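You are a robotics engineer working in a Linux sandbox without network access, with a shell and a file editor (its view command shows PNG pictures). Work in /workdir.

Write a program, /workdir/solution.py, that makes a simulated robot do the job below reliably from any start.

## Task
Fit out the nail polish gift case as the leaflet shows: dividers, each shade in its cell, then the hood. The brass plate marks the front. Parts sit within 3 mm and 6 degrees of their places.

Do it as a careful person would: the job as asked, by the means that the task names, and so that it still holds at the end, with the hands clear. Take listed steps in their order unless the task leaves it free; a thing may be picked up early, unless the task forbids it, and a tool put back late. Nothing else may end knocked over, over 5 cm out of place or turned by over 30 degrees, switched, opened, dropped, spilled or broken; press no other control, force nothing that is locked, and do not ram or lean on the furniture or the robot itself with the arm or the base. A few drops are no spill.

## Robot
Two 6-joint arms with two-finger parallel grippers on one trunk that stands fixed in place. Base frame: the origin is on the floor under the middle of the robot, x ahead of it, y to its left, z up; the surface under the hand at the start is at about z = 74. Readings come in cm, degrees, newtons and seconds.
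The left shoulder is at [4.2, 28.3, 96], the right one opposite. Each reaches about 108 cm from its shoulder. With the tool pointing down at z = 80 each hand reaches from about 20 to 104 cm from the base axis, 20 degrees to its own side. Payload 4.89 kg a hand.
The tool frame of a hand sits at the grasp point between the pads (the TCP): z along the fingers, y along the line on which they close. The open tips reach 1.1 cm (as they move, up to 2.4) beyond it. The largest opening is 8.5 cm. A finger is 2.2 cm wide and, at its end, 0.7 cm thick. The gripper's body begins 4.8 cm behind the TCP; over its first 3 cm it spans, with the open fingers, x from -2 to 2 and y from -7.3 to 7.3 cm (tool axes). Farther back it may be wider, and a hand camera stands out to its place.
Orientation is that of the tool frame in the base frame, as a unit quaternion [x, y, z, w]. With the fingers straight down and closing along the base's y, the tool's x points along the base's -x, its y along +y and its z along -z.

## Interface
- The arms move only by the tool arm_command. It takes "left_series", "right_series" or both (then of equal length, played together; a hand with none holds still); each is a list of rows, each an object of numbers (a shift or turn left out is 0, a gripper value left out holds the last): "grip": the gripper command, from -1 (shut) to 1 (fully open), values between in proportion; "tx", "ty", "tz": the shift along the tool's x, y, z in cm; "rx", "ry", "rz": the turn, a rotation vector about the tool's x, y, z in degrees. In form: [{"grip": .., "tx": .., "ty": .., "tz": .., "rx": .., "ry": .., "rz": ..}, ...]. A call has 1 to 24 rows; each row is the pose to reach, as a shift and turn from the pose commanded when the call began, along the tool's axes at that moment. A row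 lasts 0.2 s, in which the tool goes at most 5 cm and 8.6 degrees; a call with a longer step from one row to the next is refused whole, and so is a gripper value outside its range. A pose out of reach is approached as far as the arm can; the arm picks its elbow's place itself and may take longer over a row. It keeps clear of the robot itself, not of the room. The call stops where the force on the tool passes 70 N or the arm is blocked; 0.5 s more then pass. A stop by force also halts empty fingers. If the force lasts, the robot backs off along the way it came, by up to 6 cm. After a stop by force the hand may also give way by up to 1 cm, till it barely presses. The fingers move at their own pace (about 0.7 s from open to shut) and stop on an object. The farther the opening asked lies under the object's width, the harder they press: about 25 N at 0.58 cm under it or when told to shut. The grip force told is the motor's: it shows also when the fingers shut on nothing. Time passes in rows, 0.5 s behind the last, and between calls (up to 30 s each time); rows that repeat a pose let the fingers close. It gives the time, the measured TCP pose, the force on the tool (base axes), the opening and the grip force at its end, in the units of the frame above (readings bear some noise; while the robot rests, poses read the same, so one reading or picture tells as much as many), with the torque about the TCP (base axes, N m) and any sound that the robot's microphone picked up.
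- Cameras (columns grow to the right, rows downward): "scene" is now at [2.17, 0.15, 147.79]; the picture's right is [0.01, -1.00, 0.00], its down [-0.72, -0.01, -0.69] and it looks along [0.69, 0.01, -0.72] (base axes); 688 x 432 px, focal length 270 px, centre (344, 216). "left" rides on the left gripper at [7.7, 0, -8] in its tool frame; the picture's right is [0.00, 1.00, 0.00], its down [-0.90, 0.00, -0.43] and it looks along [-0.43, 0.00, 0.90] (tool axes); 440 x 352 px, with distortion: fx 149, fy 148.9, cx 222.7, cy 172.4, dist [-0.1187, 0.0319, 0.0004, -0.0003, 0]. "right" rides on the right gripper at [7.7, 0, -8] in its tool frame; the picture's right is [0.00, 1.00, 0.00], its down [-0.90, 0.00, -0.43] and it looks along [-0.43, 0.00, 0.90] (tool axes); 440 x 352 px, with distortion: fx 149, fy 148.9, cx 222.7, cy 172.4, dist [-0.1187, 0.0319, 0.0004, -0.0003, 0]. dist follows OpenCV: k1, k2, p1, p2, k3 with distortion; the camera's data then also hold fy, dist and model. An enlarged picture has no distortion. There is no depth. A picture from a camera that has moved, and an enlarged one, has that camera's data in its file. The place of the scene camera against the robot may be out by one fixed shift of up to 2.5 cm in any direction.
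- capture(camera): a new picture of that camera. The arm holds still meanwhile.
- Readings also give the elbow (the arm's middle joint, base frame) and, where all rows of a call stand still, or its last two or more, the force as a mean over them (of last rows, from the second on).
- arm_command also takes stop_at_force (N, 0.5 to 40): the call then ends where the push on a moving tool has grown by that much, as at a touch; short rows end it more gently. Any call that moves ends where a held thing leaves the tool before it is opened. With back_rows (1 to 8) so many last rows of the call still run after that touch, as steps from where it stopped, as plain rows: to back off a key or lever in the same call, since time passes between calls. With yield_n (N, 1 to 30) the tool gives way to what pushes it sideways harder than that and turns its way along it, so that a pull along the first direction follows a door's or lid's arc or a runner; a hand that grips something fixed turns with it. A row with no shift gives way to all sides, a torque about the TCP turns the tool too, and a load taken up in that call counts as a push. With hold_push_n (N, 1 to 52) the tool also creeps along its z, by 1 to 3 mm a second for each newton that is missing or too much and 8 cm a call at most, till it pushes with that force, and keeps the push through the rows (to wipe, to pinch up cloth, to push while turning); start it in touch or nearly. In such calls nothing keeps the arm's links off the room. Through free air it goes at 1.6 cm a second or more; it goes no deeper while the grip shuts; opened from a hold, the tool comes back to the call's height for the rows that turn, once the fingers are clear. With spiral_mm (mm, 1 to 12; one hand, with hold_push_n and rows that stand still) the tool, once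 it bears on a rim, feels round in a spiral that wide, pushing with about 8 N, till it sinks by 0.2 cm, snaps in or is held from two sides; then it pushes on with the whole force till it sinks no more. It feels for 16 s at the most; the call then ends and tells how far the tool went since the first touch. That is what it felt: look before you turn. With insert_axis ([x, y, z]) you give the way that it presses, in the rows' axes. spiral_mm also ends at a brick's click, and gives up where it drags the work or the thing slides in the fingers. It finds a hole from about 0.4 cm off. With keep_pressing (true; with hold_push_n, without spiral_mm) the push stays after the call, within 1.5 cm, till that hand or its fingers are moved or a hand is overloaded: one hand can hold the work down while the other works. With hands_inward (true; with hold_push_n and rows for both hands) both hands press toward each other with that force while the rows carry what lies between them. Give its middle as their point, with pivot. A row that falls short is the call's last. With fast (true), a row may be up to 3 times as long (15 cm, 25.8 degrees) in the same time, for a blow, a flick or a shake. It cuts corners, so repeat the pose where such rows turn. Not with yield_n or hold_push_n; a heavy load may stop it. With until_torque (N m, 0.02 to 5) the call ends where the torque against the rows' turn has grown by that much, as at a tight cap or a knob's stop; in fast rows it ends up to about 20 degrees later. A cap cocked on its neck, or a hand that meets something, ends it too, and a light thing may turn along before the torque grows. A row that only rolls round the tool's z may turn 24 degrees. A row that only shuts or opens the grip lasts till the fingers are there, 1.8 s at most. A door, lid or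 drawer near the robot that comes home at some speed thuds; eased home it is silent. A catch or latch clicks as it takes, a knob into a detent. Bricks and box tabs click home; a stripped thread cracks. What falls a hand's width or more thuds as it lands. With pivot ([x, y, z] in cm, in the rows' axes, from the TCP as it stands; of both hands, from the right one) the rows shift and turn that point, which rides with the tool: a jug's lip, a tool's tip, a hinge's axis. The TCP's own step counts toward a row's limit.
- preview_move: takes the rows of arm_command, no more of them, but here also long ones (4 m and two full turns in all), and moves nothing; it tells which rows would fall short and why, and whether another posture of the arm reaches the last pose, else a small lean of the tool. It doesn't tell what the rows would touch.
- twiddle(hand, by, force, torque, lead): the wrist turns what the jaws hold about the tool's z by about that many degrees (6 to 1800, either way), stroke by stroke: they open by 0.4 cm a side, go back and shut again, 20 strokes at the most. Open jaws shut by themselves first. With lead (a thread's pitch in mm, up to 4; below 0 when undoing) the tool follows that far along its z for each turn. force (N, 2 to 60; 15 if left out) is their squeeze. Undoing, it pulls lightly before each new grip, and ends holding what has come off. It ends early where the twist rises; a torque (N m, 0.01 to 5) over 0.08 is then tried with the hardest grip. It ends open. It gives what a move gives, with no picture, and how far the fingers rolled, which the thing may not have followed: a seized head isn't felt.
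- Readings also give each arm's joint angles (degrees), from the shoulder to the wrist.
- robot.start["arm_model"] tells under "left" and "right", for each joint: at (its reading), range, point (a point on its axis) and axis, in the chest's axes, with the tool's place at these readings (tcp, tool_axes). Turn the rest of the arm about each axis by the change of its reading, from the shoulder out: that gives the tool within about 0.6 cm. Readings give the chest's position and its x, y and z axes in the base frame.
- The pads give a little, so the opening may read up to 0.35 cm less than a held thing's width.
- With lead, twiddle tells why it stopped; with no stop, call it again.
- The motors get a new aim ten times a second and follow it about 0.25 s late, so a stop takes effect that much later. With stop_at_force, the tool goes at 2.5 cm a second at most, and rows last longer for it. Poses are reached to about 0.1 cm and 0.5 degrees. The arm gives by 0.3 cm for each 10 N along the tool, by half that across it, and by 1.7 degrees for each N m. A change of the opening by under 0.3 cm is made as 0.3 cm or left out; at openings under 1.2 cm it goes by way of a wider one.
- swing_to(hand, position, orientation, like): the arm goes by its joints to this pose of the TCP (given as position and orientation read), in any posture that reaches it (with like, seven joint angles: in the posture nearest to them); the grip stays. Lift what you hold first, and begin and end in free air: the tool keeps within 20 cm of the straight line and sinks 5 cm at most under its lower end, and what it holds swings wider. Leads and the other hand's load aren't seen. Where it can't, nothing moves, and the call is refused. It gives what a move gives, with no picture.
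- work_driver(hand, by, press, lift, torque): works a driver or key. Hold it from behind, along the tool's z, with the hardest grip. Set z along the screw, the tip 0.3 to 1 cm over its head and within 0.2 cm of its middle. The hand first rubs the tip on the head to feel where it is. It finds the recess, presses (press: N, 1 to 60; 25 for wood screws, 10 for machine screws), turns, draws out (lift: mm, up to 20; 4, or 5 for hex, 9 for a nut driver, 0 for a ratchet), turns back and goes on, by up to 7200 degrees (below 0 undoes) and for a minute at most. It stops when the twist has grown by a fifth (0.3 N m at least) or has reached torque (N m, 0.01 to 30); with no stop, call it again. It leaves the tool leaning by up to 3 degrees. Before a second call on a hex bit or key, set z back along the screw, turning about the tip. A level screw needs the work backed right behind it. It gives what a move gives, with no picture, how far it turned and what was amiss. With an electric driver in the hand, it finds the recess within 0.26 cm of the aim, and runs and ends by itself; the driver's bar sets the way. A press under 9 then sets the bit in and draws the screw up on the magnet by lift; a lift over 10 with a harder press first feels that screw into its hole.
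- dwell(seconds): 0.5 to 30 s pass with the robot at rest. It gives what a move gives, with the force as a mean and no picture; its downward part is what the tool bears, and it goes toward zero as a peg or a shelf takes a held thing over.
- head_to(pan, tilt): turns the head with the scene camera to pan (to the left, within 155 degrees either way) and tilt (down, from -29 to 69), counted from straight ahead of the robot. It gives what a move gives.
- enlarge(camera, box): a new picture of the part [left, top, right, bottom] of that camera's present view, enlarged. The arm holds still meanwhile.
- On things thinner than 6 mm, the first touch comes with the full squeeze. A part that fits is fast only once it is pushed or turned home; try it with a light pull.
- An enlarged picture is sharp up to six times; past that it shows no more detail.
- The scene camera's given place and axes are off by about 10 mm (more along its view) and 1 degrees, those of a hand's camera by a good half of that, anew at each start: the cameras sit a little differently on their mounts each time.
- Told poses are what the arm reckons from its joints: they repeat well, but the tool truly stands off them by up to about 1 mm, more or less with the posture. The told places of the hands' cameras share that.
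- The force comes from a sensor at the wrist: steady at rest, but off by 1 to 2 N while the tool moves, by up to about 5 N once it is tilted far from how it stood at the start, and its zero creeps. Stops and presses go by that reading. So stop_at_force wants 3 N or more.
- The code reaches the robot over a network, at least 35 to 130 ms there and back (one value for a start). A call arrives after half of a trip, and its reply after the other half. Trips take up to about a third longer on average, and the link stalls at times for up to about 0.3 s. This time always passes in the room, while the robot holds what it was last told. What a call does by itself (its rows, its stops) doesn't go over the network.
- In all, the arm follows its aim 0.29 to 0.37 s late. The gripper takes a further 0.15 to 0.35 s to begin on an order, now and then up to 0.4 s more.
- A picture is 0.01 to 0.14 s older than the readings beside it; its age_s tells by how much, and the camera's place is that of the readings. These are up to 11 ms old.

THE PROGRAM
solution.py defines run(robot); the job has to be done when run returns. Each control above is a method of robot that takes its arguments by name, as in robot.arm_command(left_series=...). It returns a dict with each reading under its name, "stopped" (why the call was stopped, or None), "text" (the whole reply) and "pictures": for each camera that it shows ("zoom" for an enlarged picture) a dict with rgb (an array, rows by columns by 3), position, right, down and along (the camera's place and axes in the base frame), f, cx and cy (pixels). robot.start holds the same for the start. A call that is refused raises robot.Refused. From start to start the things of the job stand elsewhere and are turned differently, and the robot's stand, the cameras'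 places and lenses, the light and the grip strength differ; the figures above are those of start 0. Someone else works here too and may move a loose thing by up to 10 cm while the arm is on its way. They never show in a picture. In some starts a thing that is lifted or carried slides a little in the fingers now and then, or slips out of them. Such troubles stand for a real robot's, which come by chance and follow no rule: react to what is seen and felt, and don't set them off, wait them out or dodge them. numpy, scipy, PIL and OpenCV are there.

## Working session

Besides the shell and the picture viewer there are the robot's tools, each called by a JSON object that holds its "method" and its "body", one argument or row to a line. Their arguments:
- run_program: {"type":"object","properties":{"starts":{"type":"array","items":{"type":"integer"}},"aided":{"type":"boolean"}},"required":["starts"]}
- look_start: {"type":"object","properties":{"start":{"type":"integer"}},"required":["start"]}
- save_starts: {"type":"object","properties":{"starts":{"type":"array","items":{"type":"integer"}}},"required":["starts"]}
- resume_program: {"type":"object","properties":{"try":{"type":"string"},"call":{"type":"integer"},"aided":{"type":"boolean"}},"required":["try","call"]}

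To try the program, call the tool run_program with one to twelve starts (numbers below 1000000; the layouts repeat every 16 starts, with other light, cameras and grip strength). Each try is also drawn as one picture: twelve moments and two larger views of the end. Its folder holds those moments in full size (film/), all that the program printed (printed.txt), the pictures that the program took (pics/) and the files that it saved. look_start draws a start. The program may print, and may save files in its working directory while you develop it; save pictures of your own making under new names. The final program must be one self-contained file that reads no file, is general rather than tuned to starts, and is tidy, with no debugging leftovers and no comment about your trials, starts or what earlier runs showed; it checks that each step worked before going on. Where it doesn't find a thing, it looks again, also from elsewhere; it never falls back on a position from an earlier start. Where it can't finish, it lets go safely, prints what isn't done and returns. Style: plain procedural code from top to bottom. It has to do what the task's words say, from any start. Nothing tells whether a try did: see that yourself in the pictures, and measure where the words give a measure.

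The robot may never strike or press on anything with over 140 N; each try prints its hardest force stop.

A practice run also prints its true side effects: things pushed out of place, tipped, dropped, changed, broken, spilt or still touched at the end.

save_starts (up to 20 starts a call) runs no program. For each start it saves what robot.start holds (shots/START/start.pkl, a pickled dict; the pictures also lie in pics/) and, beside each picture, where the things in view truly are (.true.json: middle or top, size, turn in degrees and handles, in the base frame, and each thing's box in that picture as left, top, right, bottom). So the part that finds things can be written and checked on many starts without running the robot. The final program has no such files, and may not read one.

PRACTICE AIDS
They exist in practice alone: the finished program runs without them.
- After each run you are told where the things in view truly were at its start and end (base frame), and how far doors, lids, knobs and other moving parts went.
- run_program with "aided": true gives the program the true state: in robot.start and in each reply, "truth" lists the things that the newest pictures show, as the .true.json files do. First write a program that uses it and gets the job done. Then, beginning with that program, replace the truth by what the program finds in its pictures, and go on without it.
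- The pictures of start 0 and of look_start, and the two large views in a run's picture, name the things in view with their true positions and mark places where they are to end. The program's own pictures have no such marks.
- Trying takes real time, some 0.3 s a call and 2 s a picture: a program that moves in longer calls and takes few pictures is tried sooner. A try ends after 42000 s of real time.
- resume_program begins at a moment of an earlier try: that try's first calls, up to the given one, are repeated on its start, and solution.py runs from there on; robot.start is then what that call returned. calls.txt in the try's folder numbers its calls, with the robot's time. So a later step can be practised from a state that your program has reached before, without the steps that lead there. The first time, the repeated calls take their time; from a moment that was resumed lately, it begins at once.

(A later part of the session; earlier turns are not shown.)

```bash
cd /workdir; cat dev/src/b_vision.py
```

```text
# ------------------------------------------------------------------ pictures

def eye(view):
    return view.told @ job.mount[view.camera]


def project(view, points, camera_pose=None):
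    """Pixel places and depths of points."""
    q = apply(inverse(eye(view) if camera_pose is None else camera_pose), points)
    depth = np.maximum(q[..., 2], 0.1)
    x, y = q[..., 0] / depth, q[..., 1] / depth
    k1, k2, p1, p2, k3 = view.dist
    r2 = x * x + y * y
    bend = 1 + r2 * (k1 + r2 * (k2 + r2 * k3))
    flat = np.stack([x * bend + 2 * p1 * x * y + p2 * (r2 + 2 * x * x),
                     y * bend + 2 * p2 * x * y + p1 * (r2 + 2 * y * y)], -1)
    return flat * view.focal + view.centre, depth


def on_plane(view, pixels, z):
    """The points at height z that these pixels show."""
    flat = (np.asarray(pixels, float) - view.centre) / view.focal
    flat = cv2.undistortPoints(flat.reshape(-1, 1, 2), np.eye(3), view.dist).reshape(-1, 2)
    camera = eye(view)
    rays = np.c_[flat, np.ones(len(flat))] @ camera[:3, :3].T
    return camera[:3, 3] + rays * ((z - camera[2, 3]) / np.minimum(rays[:, 2:], -1e-3))


def in_picture(view, pixels, margin=0):
    return np.all((pixels > margin) & (pixels < view.size - 1 - margin), axis=-1)


def sample(image, pixels):
    flat = np.clip(pixels, -9, 9999).reshape(-1, 2).astype(np.float32)
    padded = np.vstack([flat, np.zeros((-len(flat) % 1024, 2), np.float32)]).reshape(-1, 1024, 2)
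    values = cv2.remap(image, padded, None, cv2.INTER_LINEAR)
    return values.reshape(-1, *image.shape[2:])[:len(flat)].reshape(pixels.shape[:-1] + image.shape[2:])


def lens(picture, camera):
    axes = Rotation.from_matrix(np.c_[picture["right"], picture["down"], picture["along"]]).as_matrix()
    return SimpleNamespace(
        camera=camera, told=pose(picture["position"], axes), size=np.array(picture["rgb"].shape[1::-1]),
        focal=np.array([picture["f"], picture.get("fy", picture["f"])], float),
        centre=np.array([picture["cx"], picture["cy"]]) - 0.5, dist=np.array(picture.get("dist", np.zeros(5)), float))


def make_view(picture, camera):
    """A picture with its camera's data, its colours scaled so that the table is a grey of brightness 1."""
    view = lens(picture, camera)
    rgb = cv2.GaussianBlur(picture["rgb"].astype(np.float32), (0, 0), 0.7)
    pixels = grid(np.arange(4, view.size[0] - 2, 8), np.arange(4, view.size[1] - 2, 8), [0])[:, :2]
    spots, colours = on_plane(view, pixels, job.table), sample(rgb, pixels)
    plain = (np.ptp(colours, axis=1) < 0.24 * colours.max(1)) & (colours.max(1) > 75)
    tabletop = plain & (spots[:, 0] > 40) & (spots[:, 0] < 100) & (np.abs(spots[:, 1]) < 60)
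    chosen = tabletop if tabletop.sum() > 40 else plain
    view.rgb = rgb / (np.median(colours[chosen], axis=0) if chosen.any() else 150)
    view.hsv = cv2.cvtColor(view.rgb, cv2.COLOR_RGB2HSV)
    view.maps = {}
    view.tool = tool(camera) if camera in HANDS else None
    view.width = opening(camera) if camera in HANDS else None
    return view


def wide_view(camera):
    return make_view(call("capture", camera=camera)["pictures"][camera], camera)


def close_view(camera, points, margin):
    """An enlarged picture of these points with a margin round them."""
    present = SimpleNamespace(**vars(job.lens[camera]))
    if camera in HANDS:
        present.told = tool(camera) @ CAMERA_PLACE
    pixels, depth = project(present, points)
    middle = (pixels.min(0) + pixels.max(0)) / 2
    half = np.maximum(np.ptp(pixels, axis=0) / 2 + margin * present.focal / depth.mean(), present.size / 12)
    low = np.clip(middle - half, 0, present.size * 5 / 6)
    high = np.clip(middle + half, present.size / 6, present.size)
    reply = call("enlarge", camera=camera, box=[int(round(v)) for v in (*low, *high)])
    return make_view(reply["pictures"]["zoom"], camera)


def corners(thing, T=None):
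    return apply(pose_of(thing) if T is None else T, np.vstack([piece for piece, _ in PIECES[thing.kind]]))


def likeness(view, paint):
    """For each pixel, from 0 to 1, how well it matches a paint."""
    if paint not in view.maps:
        hue, spread, s0, s1, v0, v1 = PAINTS[paint]
        h, s, v = np.moveaxis(view.hsv, -1, 0)
        margins = [(spread - np.abs(wrap(h - hue))) / 6, (s - s0) / 0.1, (s1 - s) / 0.1, (v - v0) / 0.14, (v1 - v) / 0.14]
        view.maps[paint] = np.prod([np.clip(0.5 + m, 0, 1) for m in margins], axis=0).astype(np.float32)
    return view.maps[paint]


def hidden(view, points, thing=None):
    """Which points the hand or another thing hides from this camera."""
    camera = eye(view)[:3, 3]
    rays = points[:, None] + unit(camera - points)[:, None] * np.arange(0.35, 11, 0.4)[:, None]
    blockers = obstacles(skip=(thing, job.hood, job.leaflet, job.rack))
    covered = np.zeros(len(points), bool)
    if view.tool is not None:
        load = held_by(view.camera)
        if load and load is not thing and load is not job.hood:
            blockers.append((view.tool @ inverse(load.grip), SOLIDS[load.kind]))
        near = camera + unit(points - camera)[:, None] * np.arange(4, 15, 0.5)[:, None]
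        ahead = np.arange(4, 15, 0.5) < np.linalg.norm(points - camera, axis=1)[:, None]
        covered |= ((gap(near, view.tool, hand_solids(view.width)[:-1]) < 0.08) & ahead).any(1)
    low, high = rays.min((0, 1)) - 12, rays.max((0, 1)) + 12
    for place, solids in blockers:
        if np.all((place[:3, 3] > low) & (place[:3, 3] < high)):
            covered |= (gap(rays, place, solids) < 0.1).any(1)
    return covered


# ------------------------------------------------------------------ finding things

# How things may rest: the spacing of the spots and the yaws to try, and the thing's pose on such a spot.
# Yaw None faces the camera.
STANCES = {
    "case": (1.0, range(0, 90, 8), pose()), "divider": (0.25, range(0, 180, 4), pose()),
    "bottle": (0.4, (None,), pose()), "hood": (0.4, (None,), pose()), "leaflet": (1.0, range(-24, 25, 4), pose()),
    "fallen bottle": (0.4, range(0, 360, 12), pose((-1.87, 0, 1.5), turn([0, 90, 0]) @ turn([0, 0, 180]))),
}


def scan(view, stance, paint, spots, yaw):
    """How much the picture looks as if a thing of this paint rested on each spot."""
    toward = eye(view)[:3, 3] - spots
    a = np.arctan2(-toward[:, :1], toward[:, 1:2]) if yaw is None else np.full((1, 1), np.radians(yaw))
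    score = np.ones(len(spots))
    for points, own_paint, weight in PROBES[stance]:
        x, y, z = points.T
        offsets = np.stack([np.cos(a) * x - np.sin(a) * y, np.sin(a) * x + np.cos(a) * y, 0 * a + z], -1)
        match = sample(likeness(view, own_paint or paint), project(view, spots[:, None] + offsets)[0]).mean(1)
        score *= 1 - abs(weight) * (1 - match if weight > 0 else match)
    return score


def best_spot(view, stance, paint, spots):
    """The best score and pose of a thing among the spots that are in the picture."""
    _, yaws, rest = STANCES[stance]
    pixels = project(view, spots + 2.8 * UP)[0]
    keep = in_picture(view, pixels)
    if stance in ("divider", "fallen bottle"):
        keep &= sample(likeness(view, paint), pixels) > 0.2
    spots = spots[keep]
    if not len(spots):
        return 0.0, None
    table = np.array([scan(view, stance, paint, spots, yaw) for yaw in yaws])
    scores = table.max(0)
    i = scores.argmax()
    top = (scores >= 0.95 * scores[i]) & (np.linalg.norm(spots - spots[i], axis=1) < 1.6)
    return scores[i], upright(*spots[top].mean(0), yaws[table[:, i].argmax()] or 0.0) @ rest


def inner_edges(kind, camera):
    """Edges within a thing's outline: their ends, a step toward the side that shows the paint, and the paint."""
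    if kind == "bottle":
        disc = circle(CAP_DISC, 7.46, 12) if camera[2] > 9 else []
        return [(a, b, -0.2 * a * [1, 1, 0], "disc") for a, b in zip(disc, np.roll(disc, 1, 0))]
    edges = []
    for quarter in range(4):
        side = upright(0, 0, 0, 90 * quarter)
        outward = side[:3, 0]
        if kind == "case" and np.linalg.norm(camera) < 50:
            for y in (-CELL, 0, CELL):
                edges.append((*apply(side, [[5.3, y - 1.3, 3.15], [5.3, y + 1.3, 3.15]]), 0.2 * outward, "brink"))
                edges.append((*apply(side, [[5.58, y - 1.3, 3.17], [5.58, y + 1.3, 3.17]]), 0.2 * outward, "seam"))
            if 0 < unit(camera - 6.46 * outward) @ outward < 0.1:
                edges.append((*apply(side, [[6.46, -6.2, 2.2], [6.46, 6.2, 2.2]]), -0.2 * outward, "own"))
        if kind == "hood" and camera @ outward < 4.5:
            edges.append((*apply(side, [[6.16, -6, 6.3], [6.16, 6, 6.3]]), -0.2 * UP, "glass"))
            edges.append((*apply(side, [[6.16, -6, 0], [6.16, 6, 0]]), 0.2 * UP, "glass"))
    return edges


def mirrors(camera, a, b):
    """Whether an edge bounds a wall of the case that is seen at so flat an angle that it mirrors the table."""
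    walls = [axis for axis in (0, 1) if a[axis] == b[axis] and min(a[2], b[2]) < 2]
    return any(0 < unit(camera - (a + b) / 2)[axis] * np.sign(a[axis]) < 0.07 for axis in walls)


def outline(view, thing, T):
    """Points along the thing's visible edges: their places in its frame, outward normals and paints."""
    pieces, camera = PIECES[thing.kind], apply(inverse(T), eye(view)[:3, 3])
    shapes = [project(view, apply(T, vertices))[0].astype(np.float32) for vertices, _ in pieces]
    hulls = [cv2.convexHull(shape, returnPoints=False)[:, 0] for shape in shapes]
    edges = [(v[i], v[j], 0.1 * (v.mean(0) - (v[i] + v[j]) / 2), paint or thing.paint, k)
             for k, (v, paint) in enumerate(pieces) for i, j in zip(hulls[k], np.roll(hulls[k], -1))
             if not (thing.kind == "case" and mirrors(camera, v[i], v[j]))]
    edges += [(*edge, -1) for edge in inner_edges(thing.kind, camera)]
    first, last, inward, paints, piece = map(np.array, zip(*edges))
    along = project(view, apply(T, last))[0] - project(view, apply(T, first))[0]
    length = np.minimum(np.linalg.norm(along, axis=1), 1500) + 1e-6
    marks = np.arange(1.5, length.sum(), 3.0 if thing.kind == "divider" else 4.0)
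    which = np.searchsorted(np.cumsum(length), marks)
    points = last[which] + ((np.cumsum(length)[which] - marks) / length[which])[:, None] * (first - last)[which]
    pixels = project(view, apply(T, points))[0]
    normals = unit(along[which] @ [[0, -1], [1, 0]])
    normals *= np.sign(np.sum(normals * (pixels - project(view, apply(T, points + inward[which]))[0]), axis=1))[:, None]
    keep = in_picture(view, pixels, 5)
    for k, (_, paint) in enumerate(pieces):
        if paint != "glass":
            covered = [cv2.pointPolygonTest(shapes[k][hulls[k]], tuple(pixel), True) > -0.5 for pixel in pixels]
            keep &= ~np.array(covered, bool) | (piece[which] == k) | ((piece[which] < 0) & (thing.kind != "hood"))
    if keep.any():
        keep[keep] = ~hidden(view, apply(T, points[keep]), thing)
    return points[keep], normals[keep], paints[which][keep]


def edge_scores(view, thing, paint, lines, rgb):
    """Along lines across an edge: how sharply the picture changes, and how well that suits the edge's paint."""
    light = rgb.mean(2)
    strength = np.linalg.norm(rgb[:, 7:-5] - rgb[:, 5:-7], axis=2)
    if paint == "glass":
        strength = np.maximum(light[:, 7:-5] - light[:, 5:-7], 0)
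        return strength, 3 * np.minimum(strength, np.clip(light[:, 10:-2] - light[:, 2:-10], 0, 0.06))
    match = sample(likeness(view, paint if paint in PAINTS else thing.paint), lines)
    inside, outside = np.maximum(match[:, :-12], match[:, 3:-9]), match[:, 12:]
    if paint == "seam":
        strength = np.maximum(np.minimum(light[:, 2:-10], light[:, 10:-2]) - light[:, 6:-6], 0)
        return strength, 1.5 * strength * inside
    if paint == "brink":
        outside = outside * np.clip(4 * light[:, 12:] / (light[:, :-12] + 0.01) - 2.8, 0, 1)
    if paint == "disc":
        inside = outside = np.clip(4 * rgb[:, 10:-2].max(2) / (rgb[:, 2:-10].max(2) + 0.01) - 2, 0, 1)
        inside = 1 - inside
    return strength, strength * (0.1 + inside) * (1.1 - outside)


def edge_marks(view, thing, T, window):
    """Look across the expected outline, up to `window` cm each way, for the edges in the picture."""
    points, normals, paints = outline(view, thing, T)
    if len(points) < 12:
        return None
    pixels, depth = project(view, apply(T, points))
    reach = np.ceil(max((window + RIMS.get(thing.paint, 0.0)) * view.focal[0] / depth.mean(), 2.0))
    steps = np.arange(-reach - 3, reach + 3.1, 0.5)
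    lines = pixels[:, None] + steps[:, None] * normals[:, None]
    tangents = (normals @ [[0, 1], [-1, 0]])[:, None]
    rgb = np.mean([sample(view.rgb, lines + side * tangents) for side in (-2, 0, 2)], axis=0)
    strength, score = np.zeros((2, len(points), len(steps) - 12), np.float32)
    for paint in set(paints):
        rows = paints == paint
        strength[rows], score[rows] = edge_scores(view, thing, paint, lines[rows], rgb[rows])
    rows, last = np.arange(len(points)), score.shape[1] - 2
    k = np.clip((score * (1 - 0.5 * (steps[6:-6] / reach) ** 2)).argmax(1), 1, last)
    for _ in range(3):
        k = np.clip(k + (strength[rows, k + 1] > strength[rows, k]) - (strength[rows, k - 1] > strength[rows, k]), 1, last)
    before, peak, after = strength[rows, k - 1], strength[rows, k], strength[rows, k + 1]
    k = k + np.clip(0.5 * (before - after) / np.minimum(before - 2 * peak + after, -1e-9), -1, 1)
    scale = depth / view.focal[0]
    shift = k / 2 - reach + np.array([RIMS.get(paint, 0.0) for paint in paints]) / scale
    found = score.max(1) > 0.018
    if found.sum() < 10:
        return None
    return SimpleNamespace(view=view, points=points[found], normals=normals[found], expected=len(points),
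                           pixels=(pixels + shift[:, None] * normals)[found], scale=scale[found],
                           votes=np.clip((score[found] - 0.015) / 0.07, 0, 1), column=k[found])


def misfit(marks, T, mount=None):
    """How far, in cm, the thing's outline at pose T lies from each edge mark."""
    camera = None if mount is None else marks.view.told @ mount
    return np.sum((project(marks.view, apply(T, marks.points), camera)[0] - marks.pixels) * marks.normals, 1) * marks.scale


def support(marks, T, mount=None):
    """The share of the outline that has an edge right on it."""
    return np.sum(np.abs(misfit(marks, T, mount)) < np.maximum(0.04, 0.8 * marks.scale)) / marks.expected


def slopes(errors, x):
    r = errors(x)
    return r, np.stack([(errors(x + 1e-3 * e) - r) / 1e-3 for e in np.eye(len(x))], 1)


def solve(errors, x, spread, tolerance, trust):
    """Robust least squares; x is drawn toward zero as a guess with this spread."""
    for _ in range(4):
        r, J = slopes(errors, x)
        weight = trust / len(r) / (1 + (r / tolerance) ** 2) ** 1.5
        x = x - np.linalg.solve(J.T @ (weight[:, None] * J) + np.diag(1 / spread ** 2), J.T @ (weight * r) + x / spread ** 2)
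    return x


def vote(marks, errors, x, spread, window):
    """Among many changes of x, ever closer round the best ones, the one that lays the outline on most edges."""
    r, J = slopes(errors, x)
    scatter = np.minimum(spread, 0.5 * window / (np.percentile(np.abs(J), 90, axis=0) + 1e-6))
    chance = np.random.default_rng(0)
    best = np.zeros((1, 6))
    for level in (1.0, 0.4, 0.2, 0.1, 0.05):
        trials = np.vstack([best, chance.choice(best, 700) + chance.normal(size=(700, 6)) * scatter * level])
        pooled = cv2.dilate(marks.votes, np.ones((1, 2 * int(0.5 * level * window / marks.scale.mean()) + 1), np.uint8))
        columns = np.clip(marks.column + 2 * (r + trials @ J.T) / marks.scale + 0.5, 0, pooled.shape[1] - 1).astype(int)
        total = pooled[np.arange(len(r)), columns].mean(1) - 0.004 * np.sum(((x + trials) / spread) ** 2, axis=1)
        best = trials[np.argsort(-total)[:40]]
    return x + best[0]


def nudged(T, frame, x):
    """T after a shift and a turn given in another frame."""
    return frame @ pose(x[:3], turn(x[3:6])) @ inverse(frame) @ T


STANDING = np.array([2, 2, 0.03, 0.05, 0.05, 20])
KNOB = SimpleNamespace(kind="knob", paint="brass")


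def refine(view, thing, T, window, spread=STANDING, frame=None):
    """Fit the thing's outline to the picture, beginning near T; gives the outline's support and the pose."""
    frame = pose(T[:3, 3]) if frame is None else frame
    x, spread = np.zeros(6), np.asarray(spread, float)
    for width in (window, 0.45 * window, 0.11, 0.08):
        marks = edge_marks(view, thing, nudged(T, frame, x), width)
        if marks is None:
            return 0.0, T

        def errors(x):
            return misfit(marks, nudged(T, frame, x))

        x = vote(marks, errors, x, spread, width) if width > 0.11 else solve(errors, x, spread, 0.3 * width, 6e4)
    return support(marks, nudged(T, frame, x)), nudged(T, frame, x)


def best_fit(fits):
    return max(fits, key=lambda fit: fit[0])


def refine_any_yaw(view, thing, T, window, spread=STANDING):
    """As refine, for a square thing whose yaw is not known."""
    if thing.kind == "hood":
        T = refine(view, KNOB, T, window, spread * [1, 1, 1, 1, 1, 1e-3])[1]
        return best_fit(refine(view, thing, T @ upright(0, 0, 0, yaw), 0.7, np.minimum(spread, [0.1, 0.1, 9, 9, 9, 20]),
                               pose(T[:3, 3])) for yaw in range(0, 90, 9))
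    return best_fit(refine(view, thing, T @ upright(0, 0, 0, yaw), window, spread) for yaw in (0, 30, 60))
```

```bash
cd /workdir; cat dev/src/c_motion.py dev/src/d_survey.py
```

```text
# ------------------------------------------------------------------ moving

SAFE_HEIGHT, SLIDE = 9.8, 1.8


def command(hand, rows, **options):
    return call("arm_command", **{hand + "_series": rows}, **options)["stopped"]


def follow(hand, poses, **options):
    """Send a hand through these poses; gives the reason if it was stopped."""
    origin = tool(hand)
    for first in range(0, len(poses), 21):
        rows = []
        for T in poses[first:first + 21]:
            step = inverse(origin) @ T
            rows.append(dict(zip(("tx", "ty", "tz", "rx", "ry", "rz"), map(float, np.r_[step[:3, 3], rotvec(step[:3, :3])]))))
        stopped = command(hand, rows, **options)
        if stopped:
            return stopped
        origin = T
    return None


def unwound_yaw(hand, T):
    """The tool's yaw, counted so that turning from one such yaw to another stays in the wrist's range."""
    _, heading, roll, _ = arm_shape(hand, T)
    return heading + roll + wrap(yaw_of(T) - heading - roll)


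def between(hand, A, B, shares):
    yaw_a, yaw_b = unwound_yaw(hand, A), unwound_yaw(hand, B)
    lean = turn(-yaw_a * UP) @ A[:3, :3]
    change = rotvec(lean.T @ turn(-yaw_b * UP) @ B[:3, :3])
    return [pose(A[:3, 3] + s * (B[:3, 3] - A[:3, 3]), turn((yaw_a + s * (yaw_b - yaw_a)) * UP) @ lean @ turn(s * change))
            for s in shares]


def paced(hand, path, stride):
    """Rows along a path of poses that start and end gently and keep within a row's limits."""
    effort = [max(distance_between(A, B) / stride,
                  (abs(unwound_yaw(hand, B) - unwound_yaw(hand, A)) if angle_between(A, B) > 90 else angle_between(A, B)) / 7.5,
                  1e-3) for A, B in zip(path, path[1:])]
    total = np.r_[0, np.cumsum(effort)]
    count = int(total[-1] + 2.5) if total[-1] > 0.5 else 1
    speed = np.minimum(np.minimum(np.arange(1, count + 1), np.arange(count, 0, -1)) / 2.5, 1)
    rows = []
    for mark in np.cumsum(speed) / speed.sum() * total[-1]:
        i = min(np.searchsorted(total, mark, side="right") - 1, len(effort) - 1)
        rows += between(hand, path[i], path[i + 1], [(mark - total[i]) / effort[i]])
    return rows


def move(hand, *path, stride=3.5):
    """Go straight through these poses, in free air."""
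    stopped = follow(hand, paced(hand, [tool(hand), *path], stride))
    if stopped:
        raise Setback(f"the {hand} hand was stopped: {stopped}")


def feel(hand, T, force, stride):
    """Go slowly to T; tells whether a touch, or the loss of the load, stopped the hand on its way."""
    start = tool(hand)
    count = int(max(distance_between(start, T) / stride, angle_between(start, T) / 4)) + 1
    return bool(follow(hand, between(hand, start, T, np.arange(1, count + 1) / count) + [T], stop_at_force=force))


def lower(hand, T, stride=0.5):
    """Go down to T where nothing should be in the way, and draw back if something is."""
    start = tool(hand)
    if feel(hand, T, 6, stride):
        move(hand, start, stride=1.5)
        raise Setback("the hand met something on its way down")


def settle(hand, T, foot, play):
    """Repeat small moves until the load's foot, given in the tool frame, lies as it would with the tool at T."""
    goal = T @ foot
    for _ in range(10):
        now = tool(hand)
        off = inverse(goal) @ now @ foot
        if angle_between(now, T) > 0.5 or abs(yaw_of(off)) > play[2]:
            follow(hand, [nudged(T, goal, [0, 0, 0, 0, 0, 2.0]), T, T])
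        elif np.any(np.abs(off[:2, 3]) > play[:2]):
            there = pose(goal[:3, 3] - (now @ foot)[:3, 3]) @ now
            follow(hand, [nudged(there, goal, [0.25, 0.25, 0.1, 0, 0, 0]), there, there])
        else:
            return


def set_opening(hand, width):
    if abs(opening(hand) - width) > 0.25:
        command(hand, [{"grip": float(np.clip(2 * width / OPEN_WIDTH - 1, -1, 1))}])


def headroom(hand, T):
    """How far the hand at pose T, with its load, is above the height at which it clears all parts."""
    lowest = apply(T, hand_skin(opening(hand))[0])[:, 2].min()
    load = held_by(hand)
    if load:
        lowest = min(lowest, corners(load, T @ inverse(load.grip))[:, 2].min() - SLIDE)
    return lowest - job.table - SAFE_HEIGHT


def aloft(hand, T):
    """The nearest pose to T that is above all parts, within reach and clear of the leaflet."""
    T = raised(T, max(0.0, -headroom(hand, T)))
    leaflet = obstacles(skip=[thing for thing in job.things.values() if thing is not job.leaflet])
    for _ in range(40):
        span, heading, _, _ = arm_shape(hand, T)
        if span < LONGEST_SPAN + 0.1 and clearance(hand, T, opening(hand), leaflet) > 0:
            break
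        T = pose(turn(heading * UP) @ [-0.7, 0, 0]) @ T
    return T


def travel(hand, T):
    """Carry the hand over everything to the pose above T; the other hand makes way first."""
    other = HANDS[1 - HANDS.index(hand)]
    if not job.parked[other]:
        park(other)
    job.parked[hand] = False
    cross(hand, T)


def cross(hand, T):
    here = tool(hand)
    clear = raised(here, np.clip(-headroom(hand, here), 0, 3))
    start, end = aloft(hand, clear), aloft(hand, T)
    turning = abs(unwound_yaw(hand, end) - unwound_yaw(hand, start))
    count = int(max(distance_between(start, end) / 5, turning / 15, angle_between(start, end) / 15)) + 1
    move(hand, clear, start, *[aloft(hand, P) for P in between(hand, start, end, np.arange(1, count + 1) / count)])


def park(hand):
    """Take the hand out to its own side, clear of the work and of the head camera's view."""
    side = -1 if hand == "right" else 1
    cross(hand, pose((42, 54 * side, job.table + 26), pointing_down(40 * side)))
    job.parked[hand] = True


def viewpoints(hand, target, distances):
    """Reachable poses above the parts from which the hand's camera sees the target clear of the fingers."""
    leaflet = [(job.leaflet.T @ LEAFLET_LEAN, SOLIDS["leaflet"])]
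    poses = []
    for yaw in range(-180, 180, 20):
        for tilt in (-25, 0, 20, 40):
            R = pointing_down(yaw, tilt)
            for along, aside in ((22, 0), (5, 0), (15, 22), (15, -22)):
                ray = R @ unit(np.array([-np.tan(np.radians(along)), np.tan(np.radians(aside)), 1]))
                for distance in distances:
                    T = pose(target - distance * ray - R @ CAMERA_PLACE[:3, 3], R)
                    if (ray[2] < -0.55 and reachable(hand, T) and headroom(hand, T) > 0
                            and clearance(hand, T, opening(hand), leaflet) > 0.5):
                        poses.append(T)
    return poses


# ------------------------------------------------------------------ looking over the table

TABLE_MIDDLE, TABLE_REACH = np.array([79.0, -6.0]), np.array([40, 66])
ANY_POSE = np.array([2, 2, 1, 1.5, 1.5, 20])

# The share of its outline that has to lie on edges in a picture for a thing to count as seen.
ENOUGH = {"case": 0.55, "divider": 0.5, "bottle": 0.5, "hood": 0.3}


def open_spots(thing, centre, reach, step):
    """The spots round a place on which a thing could rest: not taken by another, nor seen to be empty."""
    xs, ys = (np.arange(-r, r + step / 2, step) for r in np.broadcast_to(reach, 2))
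    spots = grid(centre[0] + xs, centre[1] + ys, [job.table])
    if thing.kind == "divider":
        on_rack = True if job.rack.T is None else gap(spots + UP, job.rack.T, SOLIDS["rack"]) < 0
        spots[:, 2] += RACK_FLOOR * on_rack
    seated = [part for part in job.things.values() if part.seat is not None]
    for T, solids in obstacles(skip=[thing, *seated] + [job.rack] * (thing is not job.case)):
        spots = spots[gap(spots + 0.5 * UP, T, solids) > (1.5 if thing.kind == "divider" else 0.5)]
    for T in thing.not_at:
        spots = spots[np.linalg.norm(spots[:, :2] - T[:2, 3], axis=1) > 2]
    return spots


def search(views, thing, centre=TABLE_MIDDLE, reach=TABLE_REACH, least=0.3):
    """Likely poses of a thing round a place, one for each way it may rest, the likeliest first."""
    found = []
    for stance in [thing.kind] + ["fallen " + thing.kind] * thing.astray:
        if stance in STANCES:
            spots = open_spots(thing, centre, reach, STANCES[stance][0])
            found.append(best_fit(best_spot(view, stance, thing.paint, spots) for view in views))
    return [T for score, T in sorted(found, key=lambda fit: -fit[0]) if score > least]


def head_views():
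    for hand in HANDS:
        if not job.parked[hand]:
            park(hand)
    return [close_view("scene", grid([42, 114], [y - 30, y + 30], [job.table, job.table + 8]), 0) for y in (-40, -8, 24)]


def hover_over(hand, place):
    """Bring the hand high over a place, its camera on the robot's side."""
    heading = np.degrees(np.arctan2(*(place - job.shoulder[hand])[1::-1]))
    R = pointing_down(heading)
    travel(hand, pose(place + R @ [6, 0, -24], R))


def lookouts():
    """Sets of pictures of the table: first from the head, then from the hands, here and there over it."""
    yield head_views()
    for hand, side in (("right", -1), ("left", 1)):
        for x, y in ((62, 38), (84, 32), (86, 8), (62, 10)):
            hover_over(hand, np.array([x, side * y, job.table]))
            yield [wide_view(hand)]


def alike(thing, T):
    """Of the poses in which a standing thing looks as it does at T, the nearest to its last one."""
    if thing.T is None or T[2, 2] < 0.9:
        return T
    period = 180 if thing.kind == "divider" else 90
    return T @ upright(0, 0, 0, period * round(wrap(yaw_of(thing.T) - yaw_of(T)) / period))


def locate(thing):
    """Look for a thing all over the table."""
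    for views in lookouts():
        for T in search(views, thing):
            thing.T = alike(thing, T)
            return
    thing.not_at = []
    raise Setback(f"the {thing.name} is not in sight")


def find_leaflet():
    view = close_view("scene", grid([96, 122], [-36, 32], [job.table, job.table + 28]), 0)
    score, T = best_spot(view, "leaflet", "paper", grid(np.arange(85, 120), np.arange(-35, 25), [job.table]))
    if score < 0.3:
        raise Setback("the leaflet is not in sight")
    job.leaflet.T = refine(view, job.leaflet, T, 1.5, [2, 2, 1.5, 1, 1, 10])[1]


def survey(views):
    """Find the parts in the head camera's pictures, and the rack that holds the dividers."""
    for thing in job.parts:
        thing.T = None
    for thing in sorted(job.parts, key=lambda part: part.paint in ("white", "rose", "cream")):
        thing.T = next(iter(search(views, thing)), None)
    racked = [thing.T for thing in job.parts if thing.kind == "divider" and thing.T is not None]
    if racked:
        job.rack.T = upright(*np.mean([T[:2, 3] for T in racked], axis=0), job.table, yaw_of(racked[0]))


def fit_anew(view, thing, T, spread):
    """Fit a thing's outline where a search has shown it roughly."""
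    if thing.kind in ("bottle", "hood") and T[2, 2] > 0.9:
        return refine_any_yaw(view, thing, T, 0.7, spread)
    return refine(view, thing, T, 0.5 if thing.kind == "divider" else 1.0, spread)


def sight(hand, thing, spread=STANDING):
    """Measure a loose thing with a hand's camera, looking round if it has moved; gives the picture or None."""
    guesses = [thing.T]
    for attempt in range(2):
        if attempt:
            guesses = search([wide_view(hand)], thing, thing.T[:2, 3], 15, 0.2)
        for guess in guesses:
            view = close_view(hand, corners(thing, guess), 2.0 + 2.0 * thing.astray)
            share, T = refine(view, thing, guess, 0.5, spread)
            if share < ENOUGH[thing.kind] + 0.2:
                near = search([view], thing, corners(thing, guess).mean(0), 2.4 + 2.0 * thing.astray, 0.15) or [guess]
                share, T = best_fit([(share, T)] + [fit_anew(view, thing, rough, spread) for rough in near])
            if share > ENOUGH[thing.kind]:
                thing.T = alike(thing, T)
                return view
    return None


# ------------------------------------------------------------------ the cameras and the case's front

def facing(camera_place, wall):
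    """The sine of the angle at which a camera sees a wall of the case."""
    return -unit(apply(inverse(wall), camera_place) - [0, -6.46, 1.1])[..., 1]


def walls():
    return [job.case.T @ upright(0, 0, 0, 90 * quarter) for quarter in range(4)]


def varied_viewpoints(hand):
    """Poses that show the case from each side that can be reached, and at several leans."""
    poses = viewpoints(hand, job.case.T[:3, 3] + 2 * UP, (22, 27))
    if not poses:
        raise Setback(f"the {hand} hand cannot get a view of the case")
    cameras = np.array([T @ CAMERA_PLACE for T in poses])
    chosen = {int(np.minimum(facing(cameras[:, :3, 3], wall), 0.62).argmax()) for wall in walls()}
    while len(chosen) < min(7, len(poses)):
        apart = [min(angle_between(camera, cameras[i]) + 2 * distance_between(camera, cameras[i]) for i in chosen)
                 for camera in cameras]
        chosen.add(int(np.argmax(apart)))
    return sorted((poses[i] for i in chosen), key=lambda T: unwound_yaw(hand, T))


def adjust_mount(camera, sightings, mount_spread, case_spread):
    """Correct a camera's place, and the case's, so that all sightings agree; gives the support of each."""
    case, first = job.case, upright(*job.case.T[:2, 3], job.table, yaw_of(job.case.T))
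    marks = [edge_marks(view, case, T, 0.1) for view, T in sightings]
    if not all(marks):
        raise Setback("the case's outline is too faint")
    x = np.zeros(12)
    for tolerance in (1.0, 0.3, 0.1, 0.03, 0.02):
        if tolerance == 0.02:
            marks = [edge_marks(view, case, case.T, 0.1) or old for (view, _), old in zip(sightings, marks)]

        def errors(x):
            T, mount = first @ pose(x[:3], turn(x[3:6])), pose(x[6:9], turn(x[9:]))
            return np.concatenate([misfit(m, T, mount) for m in marks])

        x = solve(errors, x, np.r_[case_spread, mount_spread], tolerance, 6e4 * len(marks))
        case.T, job.mount[camera] = first @ pose(x[:3], turn(x[3:6])), pose(x[6:9], turn(x[9:]))
    return [support(m, case.T) for m in marks]


def study_case(hand):
    """Look at the case from all round to learn how the hand's camera sits; gives the pictures."""
    hover_over(hand, job.case.T[:3, 3])
    if not sight(hand, job.case, ANY_POSE):
        job.case.not_at.append(job.case.T)
        raise Setback("the case is not where it seemed to be")
    sightings = []
    for T in varied_viewpoints(hand):
        travel(hand, T)
        view = sight(hand, job.case, ANY_POSE)
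        if view:
            sightings.append((view, job.case.T))
            job.case.T = upright(*job.case.T[:2, 3], job.table, yaw_of(job.case.T))
    if len(sightings) < 3:
        raise Setback("the case was seen from too few sides")
    shares = adjust_mount(hand, sightings, [0.6] * 6, [3, 3, 0.3, 0.1, 0.1, 10])
    if np.sort(shares)[1] < 0.45 or min(shares) < 0.1:
        job.mount[hand] = np.eye(4)
        raise Setback("the views of the case do not agree")
    job.heights[hand] = job.case.T[2, 3]
    job.table = np.mean(list(job.heights.values()))
    return [view for view, _ in sightings]


def align_head_camera(views):
    """Correct the head camera's place so that it shows the case where the hands saw it."""
    share, T, view = best_fit([(0.0, None, None)] + [
        (*refine(view, job.case, alike(job.case, T), 1.0, ANY_POSE), view)
        for view in views for T in search([view], job.case, job.case.T[:2, 3], 6)])
    if share < ENOUGH["case"] - 0.2:
        raise Setback("the head camera does not show the case where the hands saw it")
    adjust_mount("scene", [(view, T)], [1.3, 1.3, 1.8, 1, 1, 1], [1e-3] * 6)


def turn_to_front(views):
    """Turn the case's frame so that its front is the wall with the brass plate."""
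    def yellowness(view, wall, xs):
        points = apply(wall, grid(xs, [-6.5], [0.85, 1.1, 1.35]))
        pixels = project(view, points)[0]
        red, green, blue = sample(view.rgb, pixels)[in_picture(view, pixels) & ~hidden(view, points, job.case)].T
        return np.median((green - blue) / np.maximum(red - blue, 0.03)) if len(red) > 11 else np.nan

    evidence = []
    for wall in walls():
        seen = [yellowness(view, wall, np.linspace(-1.9, 1.9, 10)) - yellowness(view, wall, [-5, -4.4, -3.8, -3.2, 3.2, 3.8, 4.4, 5])
                for view in views if facing(eye(view)[:3, 3], wall) > 0.3]
        evidence.append(np.nanmedian(seen) if np.isfinite(seen).any() else 0.15)
    second, best = np.sort(evidence)[-2:]
    if best < 0.15 or best - second < 0.06:
        raise Setback("the brass plate is not in sight")
    job.case.T = walls()[int(np.argmax(evidence))]


def get_bearings():
    """Find the case and its front, learn how the cameras sit, and find the parts."""
    for thing in job.parts + [job.rack]:
        thing.T = None
    for hand in HANDS:
        park(hand)
    find_leaflet()
    locate(job.case)
    close_ups = study_case("right") + study_case("left")
    views = head_views()
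    align_head_camera(views)
    find_leaflet()
    survey(views)
    turn_to_front(close_ups + views)
```

```bash
cd /workdir; cat dev/src/e_plan.py
```

```text
# ------------------------------------------------------------------ choosing a grip

# For each kind of part:
#   width, wide, ajar: the opening when it is held, before it is taken, and to let it go
#   xs, z, yaws, tilt: where the pads may sit on it, how the tool may be turned, and its best lean
#   turns: the turns that leave it the same
#   lift, hover, rim: heights above its seat: clear of its neighbours, for lining up, and where it enters
#   play: how far it may be off when it enters (x, y, yaw); slack: how far it may have slid in the fingers
HOLDS = {
    "divider": SimpleNamespace(width=0.4, wide=2.0, ajar=1.3, xs=(0, -0.3, 0.3, -3.7, 3.7), z=2.3, yaws=(0, 180), tilt=10,
                               turns=(0, 180), lift=4.4, hover=4.4, rim=2.6, play=np.array([0.08, 0.04, 0.35]), slack=1.0),
    "bottle": SimpleNamespace(width=1.5, wide=3.2, ajar=2.3, xs=(0,), z=6.0, yaws=range(0, 360, 15), tilt=0,
                              turns=(0, 90, 180, 270), lift=7.0, hover=4.8, rim=2.6, play=np.array([0.11, 0.11, 1.2]), slack=2.0),
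    "hood": SimpleNamespace(width=2.2, wide=3.9, ajar=3.2, xs=(0,), z=8.25, yaws=range(0, 360, 15), tilt=0,
                            turns=(0, 90, 180, 270), lift=7.0, hover=2.6, rim=1.0, play=np.array([0.08, 0.08, 0.4]), slack=0.3),
}
PAD = 1.1


def grips(thing, source):
    """Ways to hold a thing that rests at this pose: the tool's pose in its frame, and how awkward each is."""
    hold = HOLDS[thing.kind]

    def grip(x, z, yaw, tilt):
        return backed(pose((x, 0, z), pointing_down(yaw, tilt)), fingertip(hold.width) - PAD)

    if source[2, 2] < 0.9:
        return [(grip(0.45, hold.z, 180, tilt), abs(tilt + 45) / 10) for tilt in (-45, -35, -55)]
    return [(grip(x, hold.z + PAD * (np.cos(np.radians(tilt)) + abs(np.sin(np.radians(tilt))) - 1), yaw, tilt),
             abs(tilt - hold.tilt) / (12 if tilt > hold.tilt else 6) + abs(x))
            for tilt in (0, 10, -12, 22, -24, 34, 45) for yaw in hold.yaws for x in hold.xs]


def strain(hand, thing, T):
    """How near its limits the arm is when it lifts or lowers a thing at tool pose T; None beyond them."""
    poses = T, raised(T, HOLDS[thing.kind].lift)
    if not all(reachable(hand, P) for P in poses):
        return None
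    return max(0.0, arm_shape(hand, poses[1])[0] - 77.5) / 3


def roomy(hand, thing, T, width, others):
    return all(clearance(hand, P, w, others) > 0 for P, w in ((T, width), (T, HOLDS[thing.kind].width), (raised(T, 1.5), width)))


def choose_grip(thing, source, goal):
    """The best hand and grip for taking a thing from one pose to another; None if there is none."""
    hold = HOLDS[thing.kind]
    options = []
    for hand in HANDS:
        here = tool(hand)
        for grip, cost in grips(thing, source):
            take = source @ grip
            start = strain(hand, thing, take)
            if start is None:
                continue
            cost += start + angle_between(here, take) / 120 + (0.6 if job.parked[hand] else 0)
            cost += sum(plan.hand == hand and angle_between(plan.take, take) < 25 for plan in thing.failed)
            for quarter in hold.turns:
                put = goal @ upright(0, 0, 0, quarter) @ grip
                end = strain(hand, thing, put)
                if end is not None:
                    turning = abs(unwound_yaw(hand, put) - unwound_yaw(hand, take))
                    options.append(SimpleNamespace(cost=cost + end + turning / 200, hand=hand, grip=grip, take=take, put=put))
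    others = obstacles(skip=[thing])
    for plan in sorted(options, key=lambda option: option.cost):
        if (roomy(plan.hand, thing, plan.take, hold.wide, others) and roomy(plan.hand, thing, plan.put, hold.ajar, others)
                and clearance(plan.hand, backed(plan.take, 3), hold.wide, others) > 0):
            return plan
    return None


def choose_turn(thing, goal):
    """The goal, turned in the way that suits the hand which holds the thing; None if it cannot get there."""
    hand, hold, others = thing.hand, HOLDS[thing.kind], obstacles()
    options = []
    for quarter in hold.turns:
        turned = goal @ upright(0, 0, 0, quarter)
        put = turned @ thing.grip
        end = strain(hand, thing, put)
        if end is not None and roomy(hand, thing, put, hold.ajar, others):
            options.append((end + abs(unwound_yaw(hand, put) - unwound_yaw(hand, tool(hand))) / 200, turned))
    return min(options, key=lambda option: option[0])[1] if options else None


def free_spots(thing):
    """Bare places on the table where a thing could stand, the handiest first."""
    spots = grid(np.arange(50, 90, 3), np.arange(-56, 42, 3), [job.table])
    room = np.min([gap(spots + UP, T, solids) for T, solids in obstacles(skip=[thing])], axis=0)
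    size = np.linalg.norm(SOLIDS[thing.kind][0, 3:5])
    spots = spots[(room > size + 3.5) & (gap(spots + UP, job.case.T, SOLIDS["case"]) > size + 6)]
    return [upright(*spot) for spot in spots[np.argsort(np.linalg.norm(spots[:, :2] - [64, -4], axis=1))]]


def plan_pick(thing, goal):
    """A hand and grip that take the thing to its goal, or else to a place from which the next grip can."""
    plan = choose_grip(thing, thing.T, goal)
    for spot in [] if plan else free_spots(thing)[:8]:
        plan = plan or choose_grip(thing, spot, goal) and choose_grip(thing, thing.T, spot)
    if not plan:
        raise Setback("no hand can take it from where it is")
    return plan
```

```bash
cd /workdir; cat dev/src/f_job.py
```

```text
# ------------------------------------------------------------------ taking a part

LOOK_BACK, LAST_LOOK = 6.0, 3.2
CASE_ON_TABLE = np.array([2, 2, 0.06, 0.1, 0.1, 20])


def holding(thing):
    return abs(opening(thing.hand) - HOLDS[thing.kind].width) < 0.25


def lose(thing):
    thing.hand, thing.seat, thing.T, thing.astray = None, None, None, True


def approach(thing, goal):
    """Bring a hand over the thing and measure it from there; gives the plan for taking it."""
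    thing.plan = plan_pick(thing, goal)
    for _ in range(4):
        hand = thing.plan.hand
        set_opening(hand, HOLDS[thing.kind].wide)
        travel(hand, backed(thing.plan.take, LOOK_BACK))
        if not sight(hand, thing):
            thing.not_at.append(thing.T)
            lose(thing)
            raise Setback("it is not where it was")
        thing.plan = plan_pick(thing, goal)
        look = aloft(hand, backed(thing.plan.take, LOOK_BACK))
        if thing.plan.hand == hand and distance_between(tool(hand), look) < 2.5 and angle_between(tool(hand), look) < 20:
            return thing.plan
    raise Setback("no grip suits it")


def case_in_place(hand):
    """Measure the case from where the hand is; gives the picture, or None if the case has moved."""
    before = job.case.T
    view = sight(hand, job.case, CASE_ON_TABLE)
    if not view:
        locate(job.case)
    return view if distance_between(job.case.T, before) < 1 and angle_between(job.case.T, before) < 5 else None


def close_on(hand, thing):
    """Shut the fingers on the thing that stands between them, which centres it, and lift it."""
    hold, grip = HOLDS[thing.kind], inverse(thing.T) @ tool(hand)
    command(hand, [{"grip": -1.0}])
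    if abs(opening(hand) - hold.width) > 0.25:
        set_opening(hand, hold.wide)
        raise Setback("the fingers did not shut on it")
    pads = apply(grip, [0, 0, fingertip(opening(hand)) - PAD])
    if thing.kind == "divider":
        grip = upright(0, -pads[1], 0) @ nudged(grip, pose(pads), [0, 0, 0, 0, 0, -wrap(yaw_of(grip), 180)])
    else:
        grip = pose(-(pads @ grip[:3, 1]) * grip[:3, 1]) @ grip
    thing.hand, thing.grip = hand, grip
    move(hand, raised(tool(hand), 1.0), raised(tool(hand), hold.lift), stride=1.5)


def pick(thing, seat):
    plan = approach(thing, job.case.T @ seat)
    hand = plan.hand
    if thing is job.hood and distance_between(plan.put @ inverse(plan.grip), job.case.T @ seat) < 1:
        # The hood's glass will veil the case, so the case is measured now, from where the hand will be.
        travel(hand, raised(plan.put, HOLDS["hood"].hover))
        if not case_in_place(hand):
            raise Setback("the case has moved")
        travel(hand, backed(plan.take, LOOK_BACK))
    lower(hand, backed(plan.take, LAST_LOOK))
    if not sight(hand, thing) or distance_between(thing.T @ plan.grip, plan.take) > 0.6:
        raise Setback("it has moved")
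    take = thing.T @ plan.grip
    move(hand, backed(take, LAST_LOOK - 0.3))
    lower(hand, take, 0.4)
    close_on(hand, thing)


# ------------------------------------------------------------------ placing a part

# Shifts, in units of the play, with which a part that meets the rim of its seat is tried again.
PECKS = ((0, 0), (0, 1), (0, -1), (1, 0), (-1, 0), (0, 0), (1, 1), (-1, -1), (1, -1), (-1, 1))


def let_go(thing):
    hand, thing.T = thing.hand, pose_of(thing)
    set_opening(hand, HOLDS[thing.kind].ajar)
    thing.hand = None
    cross(hand, tool(hand))


def set_down(thing):
    """Stand the held thing on a bare place of the table."""
    hand = thing.hand
    for spot in free_spots(thing):
        goal = choose_turn(thing, spot)
        if goal is not None:
            travel(hand, goal @ thing.grip)
            lower(hand, raised(goal @ thing.grip, HOLDS[thing.kind].lift))
            if not feel(hand, raised(goal @ thing.grip, -0.8), 5, 0.25) or not holding(thing):
                raise Setback("it did not come down on the table")
            let_go(thing)
            thing.T = upright(*thing.T[:2, 3], job.table, yaw_of(thing.T))
            return
    raise Setback("there is no room to set it down")


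def shades_show(hand):
    """Whether the bottles' caps show their shades where they should; this works through the hood."""
    view = close_view(hand, corners(job.case), 4.0)
    bottles = [part for part in job.parts if part.kind == "bottle" and part.paint != "white"]
    colours = sample(view.rgb, project(view, np.array([apply(pose_of(part), 7.46 * UP) for part in bottles]))[0])
    hues = cv2.cvtColor(colours[None], cv2.COLOR_RGB2HSV)[0, :, 0]
    return np.sum(np.abs(wrap(hues - [PAINTS[part.paint][0] for part in bottles])) < 22) >= 5


def measure_divider(thing, view):
    """Learn how a held divider lies across the fingers; how far it reaches out is known from taking it."""
    T = view.tool @ inverse(thing.grip)
    share, seen = refine(view, thing, T, 0.25, [0.1, 0.03, 1e-3, 1e-3, 1e-3, 0.15], T)
    off = inverse(T) @ seen
    if share > ENOUGH["divider"] and abs(off[1, 3]) < 0.12:
        thing.grip = inverse(upright(0, off[1, 3], 0, yaw_of(off))) @ thing.grip


def check_below(thing):
    """Make sure that the thing is still in the fingers, and the case still under it."""
    if not holding(thing):
        raise Setback("it has slipped out of the fingers")
    if thing is job.hood:
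        if not shades_show(thing.hand):
            set_down(thing)
            raise Setback("the case has moved")
        return
    view = case_in_place(thing.hand)
    if not view:
        raise Setback("the case has moved")
    if thing.kind == "divider":
        measure_divider(thing, view)


def press_home(thing, seat):
    """Line the thing up over its seat and lower it by touch; tells whether it has come to rest in it."""
    hand, hold = thing.hand, HOLDS[thing.kind]
    aim = job.case.T @ seat @ upright(*(hold.play[:2] * PECKS[thing.misses % len(PECKS)]), hold.hover)
    settle(hand, aim @ thing.grip, inverse(thing.grip), 0.45 * hold.play)
    touched = (feel(hand, raised(tool(hand), hold.rim - 0.4 - hold.hover), 5, 0.1)
               or feel(hand, raised(tool(hand), -hold.rim - 0.4), 6, 0.2))
    short = (inverse(job.case.T @ seat) @ pose_of(thing))[2, 3]
    if touched and holding(thing) and -0.4 < short < hold.slack:
        return True
    move(hand, raised(tool(hand), hold.hover - short), stride=1.0)
    return False


def seen_in_seat(hand, thing):
    """Look whether the thing has stayed in its seat now that the fingers are off it."""
    T = pose_of(thing)
    share, seen = refine(close_view(hand, corners(thing), 2.0), KNOB if thing is job.hood else thing, T, 0.5)
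    return share > 0.2 and distance_between(seen, T) < 0.45


def insert(thing, seat):
    hand, hold = thing.hand, HOLDS[thing.kind]
    goal = choose_turn(thing, job.case.T @ seat)
    if goal is None:
        set_down(thing)
        raise Setback("it has to be taken anew to reach its seat")
    seat = inverse(job.case.T) @ goal
    travel(hand, goal @ thing.grip)
    check_below(thing)
    for height in sorted({hold.lift, hold.hover}, reverse=True):
        lower(hand, raised(job.case.T @ seat @ thing.grip, height))
    for _ in range(5):
        check_below(thing)
        if press_home(thing, seat):
            let_go(thing)
            thing.seat = seat
            if not seen_in_seat(hand, thing):
                thing.seat = None
                raise Setback("it does not show in its seat")
            return
        thing.misses += 1
    set_down(thing)
    raise Setback("it does not go into its seat")


# ------------------------------------------------------------------ the job

def steps():
    """The leaflet's steps: each part with its kind, its paint and its seat in the case."""
    yield "back pink divider", "divider", "rose", upright(0, GROOVE, CASE_FLOOR)
    yield "front pink divider", "divider", "rose", upright(0, -GROOVE, CASE_FLOOR)
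    yield "left cream divider", "divider", "cream", upright(-GROOVE, 0, CASE_FLOOR, 90)
    yield "right cream divider", "divider", "cream", upright(GROOVE, 0, CASE_FLOOR, 90)
    for row in range(3):
        for column in (2, 1, 0):
            shade = SHADES[3 * row + column]
            yield shade + " polish", "bottle", shade, upright(CELL * (column - 1), CELL * (1 - row), CASE_FLOOR)
    yield "hood", "hood", "brass", upright(0, 0, CASE_LEDGE)


def prepare(robot):
    start = robot.start
    job.robot, job.reading, job.things, job.skins = robot, dict(start), {}, {}
    job.table, job.heights = 74.0, {}
    job.shoulder = {hand: np.add(start["chest position"], start["arm_model"][hand]["point"][0]) for hand in HANDS}
    job.parked = dict.fromkeys(HANDS, False)
    job.mount = {camera: np.eye(4) for camera in (*HANDS, "scene")}
    job.lens = {hand: lens(start["pictures"][hand], hand) for hand in HANDS}
    job.case = add_thing("case", "case", "wood")
    job.leaflet = add_thing("leaflet", "leaflet", "paper")
    job.rack = add_thing("rack", "rack", None)
    job.parts = [add_thing(name, kind, paint) for name, kind, paint, _ in steps()]
    job.hood = job.things["hood"]
    call("head_to", pan=-4, tilt=44)
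    job.lens["scene"] = lens(call("capture", camera="scene")["pictures"]["scene"], "scene")


def fit_part(thing, seat):
    try:
        if not thing.hand:
            if thing.T is None:
                locate(thing)
            pick(thing, seat)
        insert(thing, seat)
    except Setback:
        if thing.plan:
            thing.failed.append(thing.plan)
            thing.plan = None
        if thing.hand and not holding(thing):
            lose(thing)
        raise


def persist(what, tries, step, *arguments):
    """Try a step until it works; tells whether it did."""
    for _ in range(tries):
        try:
            step(*arguments)
            return True
        except Setback as setback:
            print(f"{what}: {setback}")
    return False


def run(robot):
    prepare(robot)
    if persist("looking over the table", 4, get_bearings):
        for name, _, _, seat in steps():
            if not persist(name, 10, fit_part, job.things[name], seat):
                break
    for hand in HANDS:
        if held_by(hand):
            persist("setting down", 3, set_down, held_by(hand))
        if not job.parked[hand]:
            persist("drawing back", 3, park, hand)
    left = [part.name for part in job.parts if part.seat is None]
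    print("Not done: " + ", ".join(left) if left else "The gift case is fitted out.")
```

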